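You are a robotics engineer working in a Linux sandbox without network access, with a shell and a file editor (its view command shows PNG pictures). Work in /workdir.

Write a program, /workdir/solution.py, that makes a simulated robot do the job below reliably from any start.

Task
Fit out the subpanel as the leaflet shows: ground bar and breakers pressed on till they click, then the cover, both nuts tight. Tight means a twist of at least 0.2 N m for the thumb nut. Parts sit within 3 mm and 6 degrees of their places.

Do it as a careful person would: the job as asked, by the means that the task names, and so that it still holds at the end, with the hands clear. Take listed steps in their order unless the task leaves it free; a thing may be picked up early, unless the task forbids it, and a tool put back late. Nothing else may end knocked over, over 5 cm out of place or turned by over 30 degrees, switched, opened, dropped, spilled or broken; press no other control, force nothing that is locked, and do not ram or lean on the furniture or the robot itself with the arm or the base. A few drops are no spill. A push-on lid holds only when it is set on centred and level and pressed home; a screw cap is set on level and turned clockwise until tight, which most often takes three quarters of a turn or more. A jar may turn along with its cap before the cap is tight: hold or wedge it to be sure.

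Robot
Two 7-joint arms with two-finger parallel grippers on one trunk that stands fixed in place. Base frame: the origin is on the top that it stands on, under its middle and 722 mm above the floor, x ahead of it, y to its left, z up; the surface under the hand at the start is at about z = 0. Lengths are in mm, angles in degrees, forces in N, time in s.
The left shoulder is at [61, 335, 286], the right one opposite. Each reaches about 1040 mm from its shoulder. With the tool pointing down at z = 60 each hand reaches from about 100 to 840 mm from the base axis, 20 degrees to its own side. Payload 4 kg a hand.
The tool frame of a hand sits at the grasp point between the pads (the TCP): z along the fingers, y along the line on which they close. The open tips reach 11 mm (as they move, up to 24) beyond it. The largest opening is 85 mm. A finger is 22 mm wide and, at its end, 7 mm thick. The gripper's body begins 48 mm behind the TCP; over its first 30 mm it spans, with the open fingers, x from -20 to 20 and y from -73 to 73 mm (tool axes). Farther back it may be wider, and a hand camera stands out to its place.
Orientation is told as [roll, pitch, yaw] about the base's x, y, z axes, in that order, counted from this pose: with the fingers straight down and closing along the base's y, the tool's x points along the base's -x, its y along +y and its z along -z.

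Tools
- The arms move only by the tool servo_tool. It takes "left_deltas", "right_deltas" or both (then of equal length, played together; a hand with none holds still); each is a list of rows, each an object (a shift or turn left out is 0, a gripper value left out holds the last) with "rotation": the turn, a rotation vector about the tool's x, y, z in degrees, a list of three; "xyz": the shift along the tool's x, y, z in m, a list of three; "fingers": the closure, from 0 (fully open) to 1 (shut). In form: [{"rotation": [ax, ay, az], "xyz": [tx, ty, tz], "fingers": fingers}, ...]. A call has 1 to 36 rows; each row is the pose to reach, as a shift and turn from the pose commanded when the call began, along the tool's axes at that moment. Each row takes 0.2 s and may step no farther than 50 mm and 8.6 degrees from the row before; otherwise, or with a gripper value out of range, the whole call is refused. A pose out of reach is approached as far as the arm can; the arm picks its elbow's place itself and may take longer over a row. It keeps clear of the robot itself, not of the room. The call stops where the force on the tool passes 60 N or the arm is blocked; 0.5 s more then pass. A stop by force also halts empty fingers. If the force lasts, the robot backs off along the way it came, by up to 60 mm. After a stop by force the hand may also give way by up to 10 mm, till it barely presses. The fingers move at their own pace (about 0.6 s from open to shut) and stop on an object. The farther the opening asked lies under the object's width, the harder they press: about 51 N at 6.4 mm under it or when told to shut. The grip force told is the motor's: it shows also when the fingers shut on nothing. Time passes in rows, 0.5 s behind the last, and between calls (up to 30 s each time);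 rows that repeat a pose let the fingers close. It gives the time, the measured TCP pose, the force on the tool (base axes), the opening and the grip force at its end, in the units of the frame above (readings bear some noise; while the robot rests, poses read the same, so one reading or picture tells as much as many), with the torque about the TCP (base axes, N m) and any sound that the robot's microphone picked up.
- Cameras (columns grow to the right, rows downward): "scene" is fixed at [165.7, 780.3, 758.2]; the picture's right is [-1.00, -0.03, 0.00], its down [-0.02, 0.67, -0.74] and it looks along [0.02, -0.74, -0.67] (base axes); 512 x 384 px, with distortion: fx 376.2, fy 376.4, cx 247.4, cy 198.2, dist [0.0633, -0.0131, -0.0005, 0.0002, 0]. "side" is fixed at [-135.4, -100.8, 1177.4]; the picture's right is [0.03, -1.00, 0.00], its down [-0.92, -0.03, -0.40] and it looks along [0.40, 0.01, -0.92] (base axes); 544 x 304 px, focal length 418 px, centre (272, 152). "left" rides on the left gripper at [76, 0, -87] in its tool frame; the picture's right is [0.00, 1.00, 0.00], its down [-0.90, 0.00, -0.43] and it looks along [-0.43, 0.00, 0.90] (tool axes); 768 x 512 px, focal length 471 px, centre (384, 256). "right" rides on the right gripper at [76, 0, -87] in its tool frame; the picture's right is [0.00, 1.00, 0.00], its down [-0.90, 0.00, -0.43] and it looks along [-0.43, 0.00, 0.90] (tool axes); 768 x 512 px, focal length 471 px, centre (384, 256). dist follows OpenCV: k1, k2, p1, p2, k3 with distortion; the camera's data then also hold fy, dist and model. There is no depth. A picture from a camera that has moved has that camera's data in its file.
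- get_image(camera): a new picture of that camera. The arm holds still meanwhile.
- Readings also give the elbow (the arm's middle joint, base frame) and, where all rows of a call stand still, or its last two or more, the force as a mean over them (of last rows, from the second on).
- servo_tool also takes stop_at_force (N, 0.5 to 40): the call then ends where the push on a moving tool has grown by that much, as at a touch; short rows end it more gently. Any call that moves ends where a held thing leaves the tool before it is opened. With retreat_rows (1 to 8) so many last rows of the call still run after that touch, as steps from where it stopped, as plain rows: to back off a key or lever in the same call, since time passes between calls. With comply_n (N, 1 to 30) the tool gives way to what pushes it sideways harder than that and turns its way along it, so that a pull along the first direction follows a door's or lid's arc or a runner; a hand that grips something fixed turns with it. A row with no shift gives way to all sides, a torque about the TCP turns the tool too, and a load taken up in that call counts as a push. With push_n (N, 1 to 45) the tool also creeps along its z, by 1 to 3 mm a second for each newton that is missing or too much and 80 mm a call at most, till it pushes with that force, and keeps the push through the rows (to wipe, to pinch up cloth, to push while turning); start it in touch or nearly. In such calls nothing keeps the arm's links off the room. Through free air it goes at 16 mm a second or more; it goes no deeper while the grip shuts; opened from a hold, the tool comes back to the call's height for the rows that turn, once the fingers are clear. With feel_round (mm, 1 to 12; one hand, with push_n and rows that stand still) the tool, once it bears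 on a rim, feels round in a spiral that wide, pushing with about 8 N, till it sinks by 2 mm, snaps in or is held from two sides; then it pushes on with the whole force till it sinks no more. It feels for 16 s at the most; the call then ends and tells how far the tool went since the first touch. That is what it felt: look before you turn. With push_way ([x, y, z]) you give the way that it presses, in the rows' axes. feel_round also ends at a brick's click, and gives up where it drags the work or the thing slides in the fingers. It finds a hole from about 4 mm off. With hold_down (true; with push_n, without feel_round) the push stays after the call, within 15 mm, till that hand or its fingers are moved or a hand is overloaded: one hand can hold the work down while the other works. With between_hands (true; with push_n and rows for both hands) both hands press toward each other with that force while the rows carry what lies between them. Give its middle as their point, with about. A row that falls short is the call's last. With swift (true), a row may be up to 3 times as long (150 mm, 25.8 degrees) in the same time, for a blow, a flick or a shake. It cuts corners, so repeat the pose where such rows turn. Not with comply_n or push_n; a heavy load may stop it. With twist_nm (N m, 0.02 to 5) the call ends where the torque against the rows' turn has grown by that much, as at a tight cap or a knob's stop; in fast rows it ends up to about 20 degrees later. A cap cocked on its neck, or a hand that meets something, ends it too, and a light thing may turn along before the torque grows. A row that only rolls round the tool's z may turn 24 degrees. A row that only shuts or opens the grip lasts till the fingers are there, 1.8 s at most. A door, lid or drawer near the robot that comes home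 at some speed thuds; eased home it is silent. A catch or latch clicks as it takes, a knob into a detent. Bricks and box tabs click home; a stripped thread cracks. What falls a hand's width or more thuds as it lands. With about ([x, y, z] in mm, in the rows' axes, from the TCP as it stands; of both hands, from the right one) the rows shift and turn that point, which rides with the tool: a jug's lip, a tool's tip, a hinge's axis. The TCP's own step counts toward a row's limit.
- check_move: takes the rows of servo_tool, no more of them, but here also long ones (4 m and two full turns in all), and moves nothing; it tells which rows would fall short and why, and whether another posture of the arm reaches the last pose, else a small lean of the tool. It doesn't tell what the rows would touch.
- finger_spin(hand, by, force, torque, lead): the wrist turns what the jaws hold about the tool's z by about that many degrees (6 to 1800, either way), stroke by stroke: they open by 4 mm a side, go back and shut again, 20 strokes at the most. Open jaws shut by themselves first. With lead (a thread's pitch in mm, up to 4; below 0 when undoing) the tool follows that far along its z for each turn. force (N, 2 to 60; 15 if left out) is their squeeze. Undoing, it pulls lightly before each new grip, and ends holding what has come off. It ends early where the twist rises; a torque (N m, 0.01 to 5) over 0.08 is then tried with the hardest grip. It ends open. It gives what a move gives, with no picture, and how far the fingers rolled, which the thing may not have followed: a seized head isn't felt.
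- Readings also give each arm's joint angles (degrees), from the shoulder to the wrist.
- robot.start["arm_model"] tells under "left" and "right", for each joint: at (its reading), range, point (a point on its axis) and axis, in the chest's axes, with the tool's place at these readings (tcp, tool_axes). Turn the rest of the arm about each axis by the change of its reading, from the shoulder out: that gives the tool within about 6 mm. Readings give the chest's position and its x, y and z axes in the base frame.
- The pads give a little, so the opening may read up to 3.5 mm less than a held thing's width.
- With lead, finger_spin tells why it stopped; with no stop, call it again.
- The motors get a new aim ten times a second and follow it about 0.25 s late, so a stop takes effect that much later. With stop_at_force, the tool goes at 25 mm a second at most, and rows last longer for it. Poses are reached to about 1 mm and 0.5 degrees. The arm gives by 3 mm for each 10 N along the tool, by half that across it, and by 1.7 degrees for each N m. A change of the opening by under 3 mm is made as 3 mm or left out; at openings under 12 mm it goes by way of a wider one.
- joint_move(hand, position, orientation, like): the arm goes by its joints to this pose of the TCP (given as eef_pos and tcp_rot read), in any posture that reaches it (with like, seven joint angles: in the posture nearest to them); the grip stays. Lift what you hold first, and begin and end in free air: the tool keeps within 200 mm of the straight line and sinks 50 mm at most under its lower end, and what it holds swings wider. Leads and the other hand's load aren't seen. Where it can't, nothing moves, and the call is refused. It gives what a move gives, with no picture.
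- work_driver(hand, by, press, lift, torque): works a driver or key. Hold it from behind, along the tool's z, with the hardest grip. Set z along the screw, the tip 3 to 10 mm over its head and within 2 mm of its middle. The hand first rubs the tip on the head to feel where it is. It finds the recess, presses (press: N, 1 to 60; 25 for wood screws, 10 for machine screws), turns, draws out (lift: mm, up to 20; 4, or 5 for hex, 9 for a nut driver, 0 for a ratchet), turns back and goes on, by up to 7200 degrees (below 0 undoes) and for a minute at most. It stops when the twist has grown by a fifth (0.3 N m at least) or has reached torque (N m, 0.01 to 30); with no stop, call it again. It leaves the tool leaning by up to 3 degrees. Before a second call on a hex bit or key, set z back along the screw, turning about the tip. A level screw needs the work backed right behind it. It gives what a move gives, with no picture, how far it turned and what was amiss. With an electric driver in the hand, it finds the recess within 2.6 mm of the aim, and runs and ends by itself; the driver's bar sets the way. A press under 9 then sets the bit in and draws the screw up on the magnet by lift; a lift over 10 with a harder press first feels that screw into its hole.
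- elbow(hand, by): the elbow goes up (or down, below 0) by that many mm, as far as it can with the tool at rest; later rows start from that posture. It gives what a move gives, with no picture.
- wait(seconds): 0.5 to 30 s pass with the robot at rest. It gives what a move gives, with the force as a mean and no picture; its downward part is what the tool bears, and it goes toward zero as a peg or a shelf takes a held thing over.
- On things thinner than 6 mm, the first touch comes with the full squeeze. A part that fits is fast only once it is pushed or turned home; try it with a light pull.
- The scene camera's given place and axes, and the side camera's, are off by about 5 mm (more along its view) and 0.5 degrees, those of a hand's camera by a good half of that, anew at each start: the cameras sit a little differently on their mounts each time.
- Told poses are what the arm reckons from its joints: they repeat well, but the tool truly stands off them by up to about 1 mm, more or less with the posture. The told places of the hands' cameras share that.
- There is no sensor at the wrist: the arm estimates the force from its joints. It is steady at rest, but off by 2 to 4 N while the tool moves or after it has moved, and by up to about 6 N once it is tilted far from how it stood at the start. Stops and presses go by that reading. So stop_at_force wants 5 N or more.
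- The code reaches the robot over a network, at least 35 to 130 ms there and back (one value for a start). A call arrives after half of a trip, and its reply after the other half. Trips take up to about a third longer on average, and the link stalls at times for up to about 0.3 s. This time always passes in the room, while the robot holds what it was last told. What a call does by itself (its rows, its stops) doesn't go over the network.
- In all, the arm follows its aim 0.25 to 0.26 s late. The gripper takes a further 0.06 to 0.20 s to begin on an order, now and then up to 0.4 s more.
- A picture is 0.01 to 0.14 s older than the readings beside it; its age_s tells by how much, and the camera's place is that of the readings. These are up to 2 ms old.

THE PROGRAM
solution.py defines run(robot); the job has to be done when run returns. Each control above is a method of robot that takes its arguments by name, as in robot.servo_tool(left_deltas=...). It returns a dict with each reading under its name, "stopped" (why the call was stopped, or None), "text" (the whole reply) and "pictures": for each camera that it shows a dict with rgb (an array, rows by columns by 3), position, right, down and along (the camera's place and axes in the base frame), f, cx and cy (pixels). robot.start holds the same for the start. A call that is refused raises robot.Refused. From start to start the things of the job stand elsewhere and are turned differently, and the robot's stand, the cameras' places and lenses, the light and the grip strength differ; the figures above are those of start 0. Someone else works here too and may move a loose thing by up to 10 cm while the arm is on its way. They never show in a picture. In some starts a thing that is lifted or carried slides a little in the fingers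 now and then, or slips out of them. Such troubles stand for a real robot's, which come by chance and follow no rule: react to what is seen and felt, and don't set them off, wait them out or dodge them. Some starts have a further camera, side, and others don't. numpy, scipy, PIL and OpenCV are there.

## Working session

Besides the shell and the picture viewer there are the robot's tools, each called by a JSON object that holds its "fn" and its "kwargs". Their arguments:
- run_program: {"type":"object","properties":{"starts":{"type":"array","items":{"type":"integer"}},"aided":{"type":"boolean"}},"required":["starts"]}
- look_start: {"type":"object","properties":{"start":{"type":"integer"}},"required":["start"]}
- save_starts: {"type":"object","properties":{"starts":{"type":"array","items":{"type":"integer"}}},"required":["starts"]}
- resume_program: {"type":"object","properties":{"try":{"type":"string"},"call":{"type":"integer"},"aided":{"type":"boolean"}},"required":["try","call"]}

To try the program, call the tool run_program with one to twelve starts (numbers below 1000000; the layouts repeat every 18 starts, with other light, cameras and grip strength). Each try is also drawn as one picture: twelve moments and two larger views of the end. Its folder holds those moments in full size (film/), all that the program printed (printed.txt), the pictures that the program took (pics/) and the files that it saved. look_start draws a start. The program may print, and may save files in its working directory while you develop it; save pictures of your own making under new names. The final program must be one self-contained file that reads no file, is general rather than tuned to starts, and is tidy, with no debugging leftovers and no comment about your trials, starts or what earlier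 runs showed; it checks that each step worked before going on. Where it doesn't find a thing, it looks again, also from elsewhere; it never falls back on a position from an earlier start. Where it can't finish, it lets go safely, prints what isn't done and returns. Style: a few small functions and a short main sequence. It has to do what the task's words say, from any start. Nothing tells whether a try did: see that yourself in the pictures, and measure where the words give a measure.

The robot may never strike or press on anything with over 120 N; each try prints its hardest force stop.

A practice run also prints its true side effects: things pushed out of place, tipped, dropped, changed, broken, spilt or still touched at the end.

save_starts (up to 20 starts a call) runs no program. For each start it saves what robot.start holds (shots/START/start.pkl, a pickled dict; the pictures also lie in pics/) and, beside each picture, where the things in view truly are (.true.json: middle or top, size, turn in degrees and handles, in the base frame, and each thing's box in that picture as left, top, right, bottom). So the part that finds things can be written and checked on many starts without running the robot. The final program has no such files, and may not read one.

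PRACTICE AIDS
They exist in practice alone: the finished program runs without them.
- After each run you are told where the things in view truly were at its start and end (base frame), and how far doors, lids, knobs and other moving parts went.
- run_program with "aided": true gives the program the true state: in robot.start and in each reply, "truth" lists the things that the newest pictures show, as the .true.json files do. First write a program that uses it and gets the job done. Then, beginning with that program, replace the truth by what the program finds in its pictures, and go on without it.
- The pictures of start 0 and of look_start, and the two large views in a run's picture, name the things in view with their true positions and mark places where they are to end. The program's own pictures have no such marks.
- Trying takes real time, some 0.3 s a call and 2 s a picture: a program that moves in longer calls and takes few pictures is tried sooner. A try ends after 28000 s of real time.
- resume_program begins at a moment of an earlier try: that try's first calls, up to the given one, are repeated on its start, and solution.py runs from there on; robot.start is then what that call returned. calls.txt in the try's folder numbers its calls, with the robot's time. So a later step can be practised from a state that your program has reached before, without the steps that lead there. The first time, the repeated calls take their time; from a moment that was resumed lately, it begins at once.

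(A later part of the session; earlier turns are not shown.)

```bash
cd /workdir && cat src/h_plan.py src/i_job.py
```

```text
# ---------------------------------------------------------------- planning how to get a part to its seat

ROOMY, CRAMPED = 16, 6                      # how much wider than the thing the fingers open


class Site:
    """A place of a thing, and the grasps that come at it from above there."""

    def __init__(self, kind, place, choice, spare=ROOMY, seat=False):
        self.place, self.spare, self.seat = place, spare, seat
        self.above = kind.raised(place, max(HOVER, at(place, kind.model.corners)[:, 2].min() + 30))
        self.grasps = [grasp for grasp in choice if grasp.suits(place)]

    def moved(self, shift):
        site = copy(self)
        site.place, site.above = shift @ self.place, shift @ self.above
        return site

    def opening(self, grasp):
        return min(grasp.width + self.spare, FULL_OPEN)

    def tools(self, grasp):
        """The tool's poses: gripping, lifted with the thing, and drawn back without it."""
        gripping, lifted = self.place @ grasp.tool, self.above @ grasp.tool
        back = (.6 * (gripping[2, 3] - lifted[2, 3])) * gripping[:2, 2]
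        return gripping, lifted, pose(*back) @ lifted

    def room(self, space, grasp):
        """The hand's clearance on its ways to and from the thing; a cramped site makes do with less."""
        gripping, *ends = self.tools(grasp)
        tools = [gripping + share * (end - gripping) for end in ends for share in (.2, .5, 1)]
        return space.hand_room([gripping] + tools).min() + 4 * (self.spare < ROOMY)


def levelled(place):
    """The place turned the least so that the thing's most upright axis stands plumb."""
    axis = np.abs(place[2, :3]).argmax()
    tilt = np.cross(place[:3, axis] * np.sign(place[2, axis]), Z)
    return frame(Rotation.from_rotvec(tilt).as_matrix() @ place[:3, :3], place[:3, 3])


def site_of(thing, spare=ROOMY):
    """The site of a loose thing; the bar, which lies aslant on the bench, is taken as if it lay level."""
    kind, place = thing.kind, thing.place
    if kind is BAR and not thing.askew:
        place = levelled(place @ pose(*kind.model.middle)) @ pose(*-kind.model.middle)
    return Site(kind, place, kind.fitting + kind.carrying, spare)


class Planner:
    """Finds the next move of one thing toward its seat, by way of stops on the bench if need be."""

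    def __init__(self, bench, thing, seats):
        self.bench, self.thing, self.kind = bench, thing, thing.kind
        self.seats = [Site(self.kind, seat, self.kind.fitting, CRAMPED, True) for seat in seats]
        self.around = Body(bench.obstacles(thing) + bench.rest + [hand.arm.foot for hand in bench.hands])
        self.stops = [self.stops_for(rest) for rest in self.kind.rests]
        self.space, self.option, self.solvable = map(cache, (self.space, self.option, self.solvable))

    def stops_for(self, rest):
        """Free places on the bench at which the thing can rest this way up, the handiest first."""
        site, skin = site_of(Thing(self.kind, rest)), at(rest, self.kind.skin)
        radius = norm(skin[:, :2]).max()
        spots = self.bench.spots(.6 * radius + 60)
        room = self.around.distance(spots) - radius
        reach = np.array([norm((spots - hand.arm.shoulder)[:, :2]) for hand in self.bench.hands])
        rank = np.abs(reach - 450).clip(80).sum(0) / 2 + norm(spots - self.thing.middle) / 5 - 3 * room.clip(None, 80)
        chosen = []
        for spot in spots[np.argsort(rank)[:300]]:
            if len(chosen) < 8 and all(norm(spot - other) > 100 for other in chosen):
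                chosen.append(spot)
        shifts = [pose(x, y, yaw=yaw) for x, y, _ in chosen for yaw in (0, 90, 180, 270, 45, 135, 225, 315)]
        return [site.moved(shift) for shift in shifts if self.around.distance(at(shift, skin)).min() > 20]

    def space(self, hand, opening):
        parked = self.bench.other(hand).arm.links(REST_POSTURE)
        return Space(hand.arm, self.bench.obstacles(self.thing) + parked, opening)

    def option(self, hand, site, grasp):
        """What it costs to use the grasp at the site (or inf), and the postures lifted and drawn back."""
        space, tools = self.space(hand, site.opening(grasp)), site.tools(grasp)
        postures = hand.arm.postures(tools[0])
        if len(postures) and (room := site.room(space, grasp)) > 0:
            arm_room, ends = space.arm_room(postures), []
            good = arm_room > 5
            for tool in tools[1:]:
                angles, reached = hand.arm.follow(postures, tool)
                ends.append(angles)
                good &= reached & (np.abs(angles - postures).max(1) < 45)
                if good.any():
                    arm_room = np.minimum(arm_room, space.arm_room(angles))
                    good &= arm_room > 5
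            if good.any():
                lean = np.degrees(np.arccos(np.clip(-tools[0][2, 2], -1, 1)))
                cost = (hand.strain(postures) + 2 * np.maximum(50 - arm_room, 0))[good].min()
                return cost + lean ** 2 / 40 + 8 * max(0, 6 - room), ends[0][good], ends[1][good]
        return np.inf, None, None

    def moves(self, site, stops_left, lean):
        """Yields cost, hand, grasp and end of the moves from the site that lead on to the seat, if there is one."""
        for ends in self.stops if stops_left else [self.seats]:
            shared = [grasp for grasp in site.grasps if ends and grasp in ends[0].grasps
                      and (stops_left or grasp.lean <= lean)]
            takes = [(hand, grasp) for hand, grasp in product(self.bench.hands, shared)
                     if not stops_left or self.option(hand, site, grasp)[0] < np.inf]
            for end in ends if takes else ():
                if not (stops_left and self.seats) or self.solvable(end, stops_left - 1, lean):
                    for hand, grasp in takes:
                        if (cost := self.option(hand, end, grasp)[0]) < np.inf:
                            if (cost := cost + self.option(hand, site, grasp)[0]) < np.inf:
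                                yield cost, hand, grasp, end

    def solvable(self, site, stops_left, lean):
        return next(self.moves(site, stops_left, lean), None)

    def least_lean(self):
        """How far from upright the tool has to lean at the seat."""
        leans = (grasp.lean for seat in self.seats for grasp in seat.grasps for hand in self.bench.hands
                 if self.option(hand, seat, grasp)[0] < np.inf)
        return min(leans, default=0)

    def next_move(self, stops, spare):
        """The best of the first moves found with so many stops: cost, hand, grasp, start and end; or None."""
        site, lean, moves = site_of(self.thing, spare), self.least_lean(), []
        untried = (move for move in self.moves(site, stops, lean) if self.thing.misses[move[1:3]] < 2)
        for cost, hand, grasp, end in islice(untried, 30):
            cost += self.solvable(end, stops - 1, lean)[0] if stops and self.seats else 0
            moves.append((cost + 100 * self.thing.misses[hand, grasp], hand, grasp, site, end))
        return min(moves, key=lambda move: move[0], default=None)

# ---------------------------------------------------------------- handling a part

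def look_at_held(bench, hand):
    """Measures how the thing sits in the fingers, in which it can slide and swing."""
    view, held, tool = bench.picture(hand), hand.held, hand.pose
    model, slips = held.kind.model, np.array([3, 1, 3, 2, 5, 2])
    place, met, _ = fit([view], model, tool @ held.place, slips * [.1, 1, .1, .3, .1, .3], tool, (10, 6, 3))
    if met < .78 or norm(at(place, model.middle) - at(tool @ held.place, model.middle)) > 2.5:
        fits = [fit([view], model, tool @ pose(x, 0, z, pitch=swing) @ held.place, slips, tool, (20, 12, 6, 3))
                for x, z, swing in product((-12, -6, 0, 6, 12), (0, 7), (-12, 0, 12))]
        place, met, _ = max([(place, met + .06, None)] + fits, key=lambda found: found[1])
    if met < .38:
        raise Setback(f'the {held.kind.name} cannot be made out in the fingers')
    held.place = inv(tool) @ place


def look_again(bench, hand, thing, postures):
    """Goes to a posture above the thing and makes sure that it still lies there."""
    planned = thing.place
    bench.go(hand, postures)
    if thing not in bench.recognise(bench.picture(hand)) and thing in bench.loose:
        view = bench.view_of(hand, thing.middle, 330)
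        if view and thing not in bench.recognise(view) and thing in bench.loose:
            bench.lose(thing)
        bench.go(hand, postures)
    if thing not in bench.loose or norm(step_between(planned, thing.place)) > 20:
        raise Setback(f'the {thing.kind.name} does not lie as expected')


def pick(bench, hand, thing, grasp, spare):
    """Takes the thing from above, and lifts it."""
    site, name = site_of(thing, spare), thing.kind.name
    gripping, lifted, back = site.tools(grasp)
    thing.misses[hand, grasp] += 1
    if site.room(Space(hand.arm, bench.obstacles(thing), site.opening(grasp)), grasp) < -2:
        raise Setback(f'there is no room to take the {name} this way')
    hand.open(site.opening(grasp))
    hand.reach(back)
    hand.slide(gripping, stride=5, stop_at_force=10)
    if norm(step_between(hand.pose, gripping)) < 4:
        hand.open(0)
    if abs(hand.width - grasp.width) > 4.5:
        hand.open(site.opening(grasp))
        bench.doubt(thing)
        raise Setback(f'the fingers missed the {name}')
    bench.loose.remove(thing)
    hand.held, hand.planned = Thing(thing.kind, inv(hand.pose) @ thing.place), grasp
    hand.reach(lifted, stride=12)
    look_at_held(bench, hand)


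def lower(hand, place, pauses):
    """Lowers the held thing to the place till it bears, truing it up at the heights given."""
    tool = place @ inv(hand.held.place)
    hand.reach(pose(z=hand.height_over(place)) @ tool)
    height = hand.aim[2, 3] - tool[2, 3]
    for pause in [pause for pause in pauses if pause < height] + [-4]:
        if hand.slide(pose(z=pause - height) @ hand.aim, stride=4 if pause > 0 else 2, stop_at_force=8)['stopped']:
            return
        height = pause
        if pause > 0:
            hand.settle(place)


def draw_back(hand, kind, grasp):
    """Takes the open hand away from a thing that it held by this grasp."""
    hand.slide(Site(kind, hand.pose @ inv(grasp.tool), []).tools(grasp)[2], stride=10)


def let_go(hand, spare):
    """Takes the push off the held thing, opens and draws back."""
    hand.slide(pose(z=hand.pose[2, 3] - hand.aim[2, 3]) @ hand.aim)
    kind, grasp, hand.held = hand.held.kind, hand.grasp(), None
    hand.open(hand.width + spare)
    draw_back(hand, kind, grasp)


def set_down(bench, hand, place):
    look_at_held(bench, hand)
    lower(hand, place, (12,))
    if hand.height_over(place) > 7:
        bench.rest.append(peg(*place[:2, 3], 60, (0, 30)))
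        raise Setback('something is in the way on the bench')
    bench.loose.append(Thing(hand.held.kind, place))
    let_go(hand, ROOMY)


def insert(bench, hand, seat, proud):
    """Brings the held part down onto its seat, or to so many mm above it; feels for the way if it catches."""
    start = hand.pose
    hand.clicked = False
    for _ in range(3):
        look_at_held(bench, hand)
        lower(hand, seat, (66, 19))
        for _ in range(2):
            if hand.height_over(seat) > proud:
                hand.feel_in()
        if hand.height_over(seat) <= proud:
            return
        hand.reach(pose(z=start[2, 3] - hand.aim[2, 3]) @ hand.aim)
    raise Setback(f'the {hand.held.kind.name} does not go into its place')


def press_home(bench, hand, seat):
    insert(bench, hand, seat, 5.5)
    resting = hand.force
    for _ in range(12):
        if hand.clicked or hand.force[2] > 52:
            break
        hand.slide(pose(*.08 * (hand.force - resting)[:2], -2.2) @ hand.aim, stride=1.5)
    if not hand.clicked:
        raise Setback(f'the {hand.held.kind.name} did not click')
    let_go(hand, CRAMPED)


def lay_on(bench, hand, seat):
    insert(bench, hand, seat, 3)
    let_go(hand, CRAMPED)


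def screw_on(bench, hand, seat):
    insert(bench, hand, seat, 10)
    grasp, hand.held, turned, tight = hand.grasp(), None, 0, False
    for _ in range(8):
        rolled, stopped = hand.spin(720, torque=.3, lead=1)
        turned += rolled
        if tight := turned > NUT_RUN and 'rose to the torque' in stopped:
            break
    else:
        hand.spin(-min(turned + 180, 1800), lead=-1)
        hand.open(grasp.width + CRAMPED + 2)
        bench.clues.append(seat[:3, 3])
    draw_back(hand, NUT, grasp)
    if not tight:
        raise Setback('the thumb nut did not come tight')


# ---------------------------------------------------------------- the job

NUT_RUN = 1400                              # a nut that binds before it has turned so far is not down
STEPS = ([(BAR, [pose(0, 50, 2.5, yaw) for yaw in (0, 180)], press_home)]
         + [(BREAKERS[colour], [pose(np.mean(slot_span(slot)), -26, 16)], press_home)
            for slot, colour in SLOT_COLOURS.items()]
         + [(COVER, [pose(z=66)], lay_on)]
         + [(NUT, [pose(side * STUD_X, 0, 68)], screw_on) for side in (-1, 1)])


def choose(bench, kind, seats):
    """A planner and its next move: for the handiest part of this kind, or else for a thing in its way."""
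    parts = sorted((thing for thing in bench.loose if thing.kind is kind),
                   key=lambda thing: norm(thing.middle - bench.box[:3, 3]))
    parts = [part for part in parts if part.askew] or parts
    planners = [Planner(bench, part, [bench.box @ seat for seat in seats]) for part in parts]
    for spare, stops, planner in product((ROOMY, CRAMPED + 2), range(4), planners):
        if move := planner.next_move(stops, spare):
            return planner, move
    for part in parts:
        for thing in sorted(bench.loose, key=lambda thing: norm(thing.middle - part.middle))[1:]:
            if norm(thing.middle - part.middle) < 130 and thing.kind is not COVER:
                if move := (planner := Planner(bench, thing, [])).next_move(1, ROOMY):
                    return planner, move
        bench.lose(part)
    raise Impasse(f'no {kind.name} can be reached' if parts else f'no {kind.name} is to be seen')


def advance(bench, kind, seats, fasten):
    """Takes a part one move on toward its seat; tells whether it is now fitted."""
    bench.search([kind])
    planner, (_, hand, grasp, site, end) = choose(bench, kind, seats)
    bench.park(bench.other(hand))
    hand.open(site.opening(grasp))
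    look_again(bench, hand, planner.thing, planner.option(hand, site, grasp)[2])
    pick(bench, hand, planner.thing, grasp, site.spare)
    postures = planner.option(hand, end, hand.grasp())[1]
    if postures is None and end.seat:
        raise Setback(f'the {kind.name} sits askew in the fingers')
    bench.go(hand, planner.option(hand, end, grasp)[1] if postures is None else postures)
    if end.seat:
        seat = hand.box @ inv(bench.box) @ end.place
        fasten(bench, hand, seat)
        bench.fixed.append(Thing(kind, seat))
        bench.wanted.remove(kind)
    else:
        set_down(bench, hand, end.place)
    return end.seat


def put_aside(bench, hand):
    """Sets the held thing down on a free spot of the bench, or where it is if none can be reached."""
    planner = Planner(bench, Thing(hand.held.kind, hand.pose @ hand.held.place), [])
    options = (planner.option(hand, site, grasp)[1] for grasp in (hand.grasp(), hand.planned)
               for sites in planner.stops for site in sites if grasp.suits(site.place))
    for postures in islice((postures for postures in options if postures is not None), 3):
        with suppress(Impasse):
            bench.go(hand, postures)
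            break
    hand.slide(pose(z=-hand.pose[2, 3]) @ hand.aim, stride=5, stop_at_force=8)
    bench.clues.append(hand.pose[:3, 3])
    let_go(hand, ROOMY)


def recover(bench):
    """Gets both hands empty and up in free air."""
    for hand in bench.hands * 4:
        with suppress(Setback):
            if hand.held:
                hand.open(0)
            if hand.held and hand.width < 4:
                bench.clues.append(hand.pose[:3, 3])
                hand.held = None
            hand.rise()
            if hand.held:
                put_aside(bench, hand)


def install(bench, kind, seats, fasten):
    """Fits one part, setback after setback, as long as there is hope."""
    patience = 24
    while patience > 0 and not any(hand.held for hand in bench.hands):
        patience -= 1
        try:
            if advance(bench, kind, seats, fasten):
                return
        except Setback as setback:
            print(f'Setback: {setback}.')
            patience -= 6 * isinstance(setback, Impasse)
            recover(bench)
    raise Setback(f'the {kind.name} could not be fitted')


def run(robot):
    bench = Bench(robot, [kind for kind, _, _ in STEPS])
    try:
        bench.survey()
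        bench.search(bench.wanted)
        for step in STEPS:
            install(bench, *step)
        print('The subpanel is fitted out.')
    except Setback as setback:
        recover(bench)
        print(f'Stopped: {setback}. Not fitted: {", ".join(kind.name for kind in bench.wanted)}.')
    for hand in bench.hands:
        with suppress(Setback):
            bench.park(hand)
```

```bash
cd /workdir && cat src/z_dev.py src/y_modes.py mock.py t8.py t18.py ed.py
```

```text
# ================================================================ DEV HOOKS
import warnings as _w; _w.simplefilter('ignore')
import os as _os, pickle as _pk, time as _tm, traceback as _tb, builtins as _bi
_L = open('log.txt', 'w'); _S = dict(n=0, call=0, t=0, cpu=_tm.process_time())
np.set_printoptions(suppress=True, linewidth=200)
def log(*a):
    _bi.print(f"{_S['t']:6.0f} c{_S['call']}", *[np.round(x, 2).tolist() if isinstance(x, (np.ndarray, float, np.floating)) else x for x in a], file=_L, flush=True)
def print(*a):
    log('PRINT', *a)
    if 'Setback:' not in a[0]: _bi.print(*a, _S['t'])
    else:
        _S['sb'] = _S.get('sb', 0) + 1
        if _S['sb'] >= MAX_SETBACKS: raise _Abort('setbacks')
class _Abort(Exception): pass
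MAX_SETBACKS, MAX_TIME = 8, 2200
try: START = int(_os.getcwd().split('start')[-1].split('_')[0])
except ValueError: START = 0
def _six(P): return np.r_[P[:3, 3], Rotation.from_matrix(P[:3, :3]).as_euler('xyz', degrees=True)].round(1)
_call = Hand.call
def call(self, control, **k):
    try: r = _call(self, control, **k)
    except Setback as e: log('   REFUSED', self.side, str(e)[:200]); _S['call'] += 1; raise
    _S['t'] = self.readings['time_s']; _S['call'] += 1
    if _S['t'] > MAX_TIME: raise _Abort('time')
    if control != 'get_image':
        extra = [l for l in r['text'].split('\n') if 'heard' in l or 'reach' in l or 'roll' in l]
        log('   ', control[:5], self.side[0], _six(self.pose @ DOWN), 'F', np.array(self.readings[self.side + '_contact_force']), 'w', self.width,
            {a: b for a, b in k.items() if a in ('stop_at_force',)} or '', (r['stopped'] or '')[:170], str(extra)[:300] if extra else '')
    return r
Hand.call = call
_picture = Bench.picture
def picture(self, hand):
    v = _picture(self, hand); _S['n'] += 1
    _pk.dump(dict(side=hand.side, readings={k: x for k, x in hand.readings.items() if k not in ('pictures', 'truth', 'arm_model')}, mount=hand.mount, box=self.box, hbox=hand.box,
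                  held=hand.held and (hand.held.kind.name, hand.held.place), leaflet=self.leaflet, loose=[(t.kind.name, t.place, t.score) for t in self.loose],
                  fixed=[(t.kind.name, t.place) for t in self.fixed]), open(f"st{_S['n']:03d}.pkl", 'wb'))
    log('  pic', _S['n'], hand.side); return v
Bench.picture = picture
_recognise = Bench.recognise
def recognise(self, view):
    old = {t: t.place for t in self.loose}; r = _recognise(self, view)
    log('  seen', *[f'{t.kind.name[:4]} {t.score:.2f} d{norm(step_between(old[t], t.place)[:3]):.1f};' for t in r if t in old],
        *[f'NEW {t.kind.name[:4]} {t.score:.2f} {t.middle.round()};' for t in self.loose if t not in old], *[f'GONE {t.kind.name[:4]} {t.middle.round()};' for t in old if t not in self.loose])
    return r
Bench.recognise = recognise
_fit = fit
def fit(*a, **k):
    r = _fit(*a, **k); _S['met'] = max(r[1], _S.get('met', 0)); return r
_calibrate = Bench.calibrate
def calibrate(self, hand):
    _S['met'] = 0; r = _calibrate(self, hand); log('CALIB', hand.side, _six(hand.box), 'mount', step_between(np.eye(4), hand.mount), _S['met'], len(r)); return r
Bench.calibrate = calibrate
_held = look_at_held
def look_at_held(bench, hand):
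    old = hand.held.place; _S['met'] = 0
    try: _held(bench, hand)
    finally: log('  HELD', hand.held.kind.name[:4], 'met', _S['met'], 'moved', step_between(np.eye(4), hand.held.place @ inv(old)).round(1))
_choose = choose
def choose(bench, kind, seats):
    t = _tm.process_time(); P, m = r = _choose(bench, kind, seats); c, h, g, a, b = m
    ln = lambda S: int(np.degrees(np.arccos(min(1, -(S.place @ g.tool)[2, 2]))) + .5)
    log('PLAN', kind.name, h.side, f'w{g.width:.0f} lean {ln(a)}/{ln(b)} cost {c:.0f}', _six(a.place), '->', 'SEAT' if b.seat else '', _six(b.place), f'cpu {_tm.process_time() - t:.0f}'); return r
_lower = lower
def lower(hand, place, *a):
    r = _lower(hand, place, *a); log('  LOWER', hand.held.kind.name[:4], 'gap', r, 'off', step_between(place, hand.pose @ hand.held.place).round(1)); return r
_run = run
def run(robot):
    try: _run(robot)
    except _Abort as e: log('ABORT', str(e)); _bi.print('abort', e)
    except Exception: log(_tb.format_exc()); _bi.print(_tb.format_exc()[-600:])
    log('END cpu', _tm.process_time() - _S['cpu'])

# dev: which steps are tried, by start number
_mode = START // 18 % 4
MAX_TIME = 1100
_install = install
def install(bench, kind, seats, fasten):
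    skip = {0: False, 1: kind is BAR, 2: kind not in (COVER, NUT), 3: kind in (BAR, BREAKERS['green'])}[_mode]
    if not skip: _install(bench, kind, seats, fasten)
"""Crude offline stand-in for the robot, to shake out logic errors. usage: mock.py START [drop_rate]"""
import os; os.environ['OMP_NUM_THREADS']=os.environ['OPENBLAS_NUM_THREADS']='1'
import sys,pickle,runpy,numpy as np,cv2
import lib as L
from lib import pose,at,inv,norm,screw
K={k.name:k for k in [*L.BREAKERS.values(),L.BAR,L.NUT,L.COVER,L.BOX]}
def rgb_of(c):
    b,rg,gb=L.SHADES[c]; g=4.85+b-(rg-gb)/3; return np.exp([g+rg,g,g-gb])-12
class Mock:
    class Refused(Exception): pass
    def __init__(s,st,drop=0,move=0):
        s.start=pickle.load(open(f'/workdir/shots/{st%18}/start.pkl','rb')); s.R={k:v for k,v in s.start.items() if k.startswith(('left_','right_','time'))}
        s.H={k:L.Hand(s,k,s.R) for k in('left','right')}; s.rng=np.random.default_rng(st); s.drop=drop; s.move=move
        s.box,leaf,top,_,_,loose=pickle.load(open(f'/workdir/sv/sv{st%18}.pkl','rb'))
        s.T=[L.Thing(K[n],P) for n,P in loose]; s.leaf=L.Model(leaf); s.top=top
        s.held={k:None for k in s.H}; s.cmd={k:h.pose for k,h in s.H.items()}; s.fixed=[]
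    def set(s,side,P,ang=None):
        h=s.H[side]
        if ang is None: ang=h.arm.follow(h.angles[None],P)[0][0]
        s.R[side+'_joint angles']=list(ang); s.R[side+'_eef_pos']=list(P[:3,3]); s.R[side+'_tcp_rot']=list(L.Rotation.from_matrix((P@L.DOWN)[:3,:3]).as_euler('xyz',degrees=True))
        if s.held[side]: t,rel=s.held[side]; t.place=P@rel
    def reply(s,dt,stopped=None,text=''):
        s.R['time_s']+=dt; return dict(s.R,stopped=stopped,text=text,pictures={})
    def floor(s,t):
        m=at(inv(s.box),t.middle)
        if abs(m[0])<150 and abs(m[1])<90: return {L.BAR:4,L.COVER:66,L.NUT:73.3 if abs(m[0])>120 else 2.5}.get(t.kind,17 if m[1]<10 else 2.5)
        return 0
    def fall(s,side):
        t,_=s.held[side]; s.held[side]=None; s.R[side+'_width']=0.
        if t.kind is not L.COVER:
            P=pose(*(t.middle+s.rng.normal(0,15,3))[:2],yaw=s.rng.uniform(0,360))@t.kind.rests[s.rng.integers(len(t.kind.rests))]; t.place=P
        else: t.place=L.levelled(t.place)
        t.place=t.kind.raised(t.place,s.floor(t)); print('MOCK drop',t.kind.name,t.middle.round(),s.R['time_s'])
    def joint_move(s,hand,position,orientation,like):
        h=s.H[hand]; d=np.abs(h.angles-like).max(); P=pose(*position,*orientation[::-1])@L.DOWN; s.set(hand,P,np.array(like)); s.cmd[hand]=P
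        if s.held[hand] and s.rng.random()<s.drop: s.fall(hand); return s.reply(1,'the held thing left the tool')
        if not s.held[hand] and s.rng.random()<s.move:
            t=min((t for t in s.T if t not in s.fixed),key=lambda t:norm(t.middle-position))
            for _ in range(30):
                P=pose(*s.rng.uniform(-70,70,2))@t.place; others=L.Body(L.solids_of([u for u in s.T if u is not t]+[L.Thing(L.BOX,s.box)])+L.MAST)
                if others.distance(at(P,t.kind.skin)).min()>20: t.place=P; print('MOCK moved',t.kind.name); break
        return s.reply(d/20+.7)
    def servo_tool(s,left_deltas=None,right_deltas=None,stop_at_force=None,**k):
        side,rows=('left',left_deltas) if left_deltas else ('right',right_deltas); assert 1<=len(rows)<=36
        base=s.cmd[side]; prev=np.zeros(6); text=''; h=s.H[side]
        for r in rows:
            st=np.r_[np.array(r.get('xyz',[0,0,0]))*1000,r.get('rotation',[0,0,0])]
            if norm((st-prev)[:3])>50 or norm((st-prev)[3:])>8.6: raise s.Refused('row too long')
            prev=st; P=s.cmd[side]=base@screw(st); F=0
            if s.held[side]:
                t,rel=s.held[side]; pen=s.floor(t)-at(P@rel,t.kind.model.corners)[:,2].min()
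                if pen>0:
                    P=pose(z=pen)@P; F=3*pen
                    if F>20 and t not in s.fixed and s.floor(t)>0: s.fixed.append(t); text='heard: snap'
            s.set(side,P); s.R[side+'_contact_force']=[0,0,F]
            if stop_at_force and F>stop_at_force: return s.reply(2,"stopped: on the row's line")
            if 'fingers' in r:
                w=85*(1-r['fingers']); inside=None
                if s.held[side]:
                    if w>h.width+1: t=s.held[side][0]; s.held[side]=None; t.place=t.kind.raised(t.place,s.floor(t)) if t not in s.fixed else t.place
                    else: w=h.width
                elif w<h.width:
                    g=np.array([(x,y,z) for x in(-10,0,10) for y in np.arange(-h.width/2,h.width/2,.25) for z in np.arange(-15,L.tip_reach(h.width)+2,2)])
                    for t in s.T:
                        m=t.kind.model.distance(at(inv(t.place)@P,g))<=0
                        if m.any() and np.ptp(g[m,1])>w:
                            w=np.ptp(g[m,1]); mid=(g[m,1].max()+g[m,1].min())/2
                            if t not in s.fixed: s.held[side]=(t,pose(y=-mid)@inv(P)@t.place); s.set(side,P)
                            break
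                s.R[side+'_width']=w
        return s.reply(.2*len(rows)+.6,text=text)
    def wait(s,seconds): return s.reply(seconds)
    def check_move(s,**k): return s.reply(0)
    def finger_spin(s,hand,by,force=15,torque=None,lead=0):
        h=s.H[hand]
        if not s.held[hand]: return s.reply(3,'the grip shut on nothing')
        t=s.held[hand][0]; P=s.cmd[hand]=pose(z=-5.3)@h.pose; s.set(hand,P); s.held[hand]=None; s.fixed.append(t); s.R[hand+'_width']=34
        return s.reply(170,'the twist at the wrist rose to the torque asked for')
    def get_image(s,camera):
        C=s.H[camera].pose@L.CAMERA; f=471.4; W,H=768,512; uv=np.indices((W,H)).transpose(2,1,0).astype(float)
        rays=np.dstack([(uv-[383.5,255.5])/f,np.ones((H,W))])@C[:3,:3].T; o=C[:3,3]
        d=np.where(rays[...,2]<-1e-3,-o[2]/np.minimum(rays[...,2],-1e-3),1e5); g=o+rays*d[...,None]
        mask=np.zeros((400,400),np.uint8); cv2.fillConvexPoly(mask,np.int32((s.top+1200)/6),1); mask=cv2.dilate(mask,np.ones((5,5)))
        ij=np.clip((g[...,:2]+1200)/6,0,399).astype(int); im=np.where(mask[ij[...,1],ij[...,0]][...,None]>0,rgb_of('wood'),rgb_of('grey'))
        h=s.H[camera]; fing=L.Model([(r,'black') for r,_ in L.fingers(h.width)])
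        for m,P in [(t.kind.model,t.place) for t in s.T]+[(L.BOX.model,s.box),(s.leaf,np.eye(4)),(fing,h.pose)]:
            c=at(inv(C)@P,m.corners)
            if c[:,2].max()<5: continue
            px=c[:,:2]/np.maximum(c[:,2:],5)*f+[383.5,255.5]; (x0,y0),(x1,y1)=np.clip(px.min(0)-2,0,[W,H]).astype(int),np.clip(px.max(0)+2,0,[W,H]).astype(int)
            for y in range(y0,y1,40):
                w=np.s_[y:min(y+40,y1),x0:x1]; r=rays[w]
                if not r.size: continue
                dd,k=m.cast(at(inv(P),o),r.reshape(-1,3)@P[:3,:3]); dd=dd.reshape(r.shape[:2]); hit=dd<d[w]
                col=np.array([rgb_of(c) for c in m.colours])[k].reshape(r.shape); im[w][hit]=col[hit]; d[w][hit]=dd[hit]
        im=np.clip(cv2.GaussianBlur(im,(0,0),.6)+s.rng.normal(0,1.5,im.shape),0,255).astype(np.uint8); s.last=im
        return dict(stopped=None,text='',pictures={camera:dict(rgb=im,position=list(o),right=list(C[:3,0]),down=list(C[:3,1]),along=list(C[:3,2]),f=f,cx=384,cy=256)})
if __name__=='__main__':
    st=int(sys.argv[1]); d=f'/tmp/mock/m_start{st}'; os.makedirs(d,exist_ok=True); os.chdir(d)
    m=Mock(st,*map(float,sys.argv[2:])); runpy.run_path('/workdir/solution.py')['run'](m)
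    print('fixed',len(m.fixed),[(t.kind.name[:4],at(inv(m.box),t.place[:3,3]).round(1).tolist()) for t in m.fixed])
from t7 import *
def rest(P): i=np.abs(P[2,:3]).argmax(); return '+-'[int(P[2,i]<0)]+'xyz'[i]
for s in map(int,sys.argv[1:]):
    b=surveyed(s); t0=time.time(); out=[]; n=0
    if COVER in b.missing():
        t=[t for t in truth(s) if t[0]=='cover'][0]; b.admit(Thing(COVER,pose(*t[1][:2],12,t[2])))
    for h in b.hands: h.readings[h.side+'_joint angles']=REST_POSTURE
    for kind,seats in steps():
        seats=[b.box@P for P in seats]; line=kind.name[:4]+':'
        for _ in range(5):
            t=time.time(); Ps=[Planner(b,th,seats) for th in b.loose if th.kind is kind]; mv=None
            for k in range(4):
                M=[(m,P) for P in Ps if (m:=P.next_move(k))]
                if M: mv,P=min(M,key=lambda m:m[0][0]); break
            if not mv: line+=' NONE' if Ps else ' absent'; break
            c,h,g,site,end=mv; ln=lambda S:int(np.degrees(np.arccos(min(1,-(S.place@g.tool)[2,2])))+.5)
            line+=f' {h.side[0]}{g.width:.0f}{rest(site.place)}{ln(site)}/{ln(end)}'+(f'[{time.time()-t:.0f}s]' if time.time()-t>5 else ''); n+=1
            if end.seat: b.loose.remove(P.thing); b.fixed.append(Thing(kind,end.place)); break
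            P.thing.place=end.place
        out.append(line)
    print(s,f'{time.time()-t0:.0f}s {n} moves',' | '.join(out),flush=True)
from rp import *
from data import FakeRobot
import sys,time
for s in map(int,sys.argv[1:]):
  for full in (0,1):
    b=L.Bench(FakeRobot(s),[k for k,_,_ in L.STEPS]); b.box,b.leaflet,b.top,b.walls,b.rest,loose=pickle.load(open(f'sv/sv{s}.pkl','rb'))
    b.fixed=[L.Thing(L.BOX,b.box)]; b.loose=[L.Thing(K[n],P) for n,P in loose if full or n in('cover','thumb nut')]
    t=[t for t in b.loose if t.kind is L.COVER][0]
    P=L.Planner(b,t,[b.box@L.pose(z=66)]); st=L.site_of(t)
    print(s,six(t.place),'stops',len(P.stops[0]),{tuple(x.place[:2,3].round().tolist()) for x in P.stops[0]})
    if not full:
      for h in b.hands:
        print(h.side,'pick',[(g.width,g.lean,round(P.option(h,st,g)[0])) for g in st.grasps if P.option(h,st,g)[0]<np.inf])
        print(h.side,'seat',[(g.width,g.lean,round(P.option(h,P.seats[0],g)[0])) for g in P.seats[0].grasps if P.option(h,P.seats[0],g)[0]<np.inf])
    for k in range(3):
        m=P.next_move(k); print(k,m and (m[0],m[1].side,m[2].width,m[2].lean,six(m[4].place)))
        if m: break
def sub(f,a,b):
    f='/workdir/src/'+[g for g in sorted(__import__('os').listdir('/workdir/src')) if g.startswith(f)][0]
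    s=open(f).read(); assert s.count(a)==1,(f,a,s.count(a)); open(f,'w').write(s.replace(a,b))
def between(f,a,b,new):
    """replace from the start of a up to (not including) b; b=None -> end of file"""
    f='/workdir/src/'+[g for g in sorted(__import__('os').listdir('/workdir/src')) if g.startswith(f)][0]
    s=open(f).read(); assert s.count(a)==1,(f,a,s.count(a)); i=s.index(a); j=len(s) if b is None else s.index(b,i+1)
    open(f,'w').write(s[:i]+new+s[j:])
```

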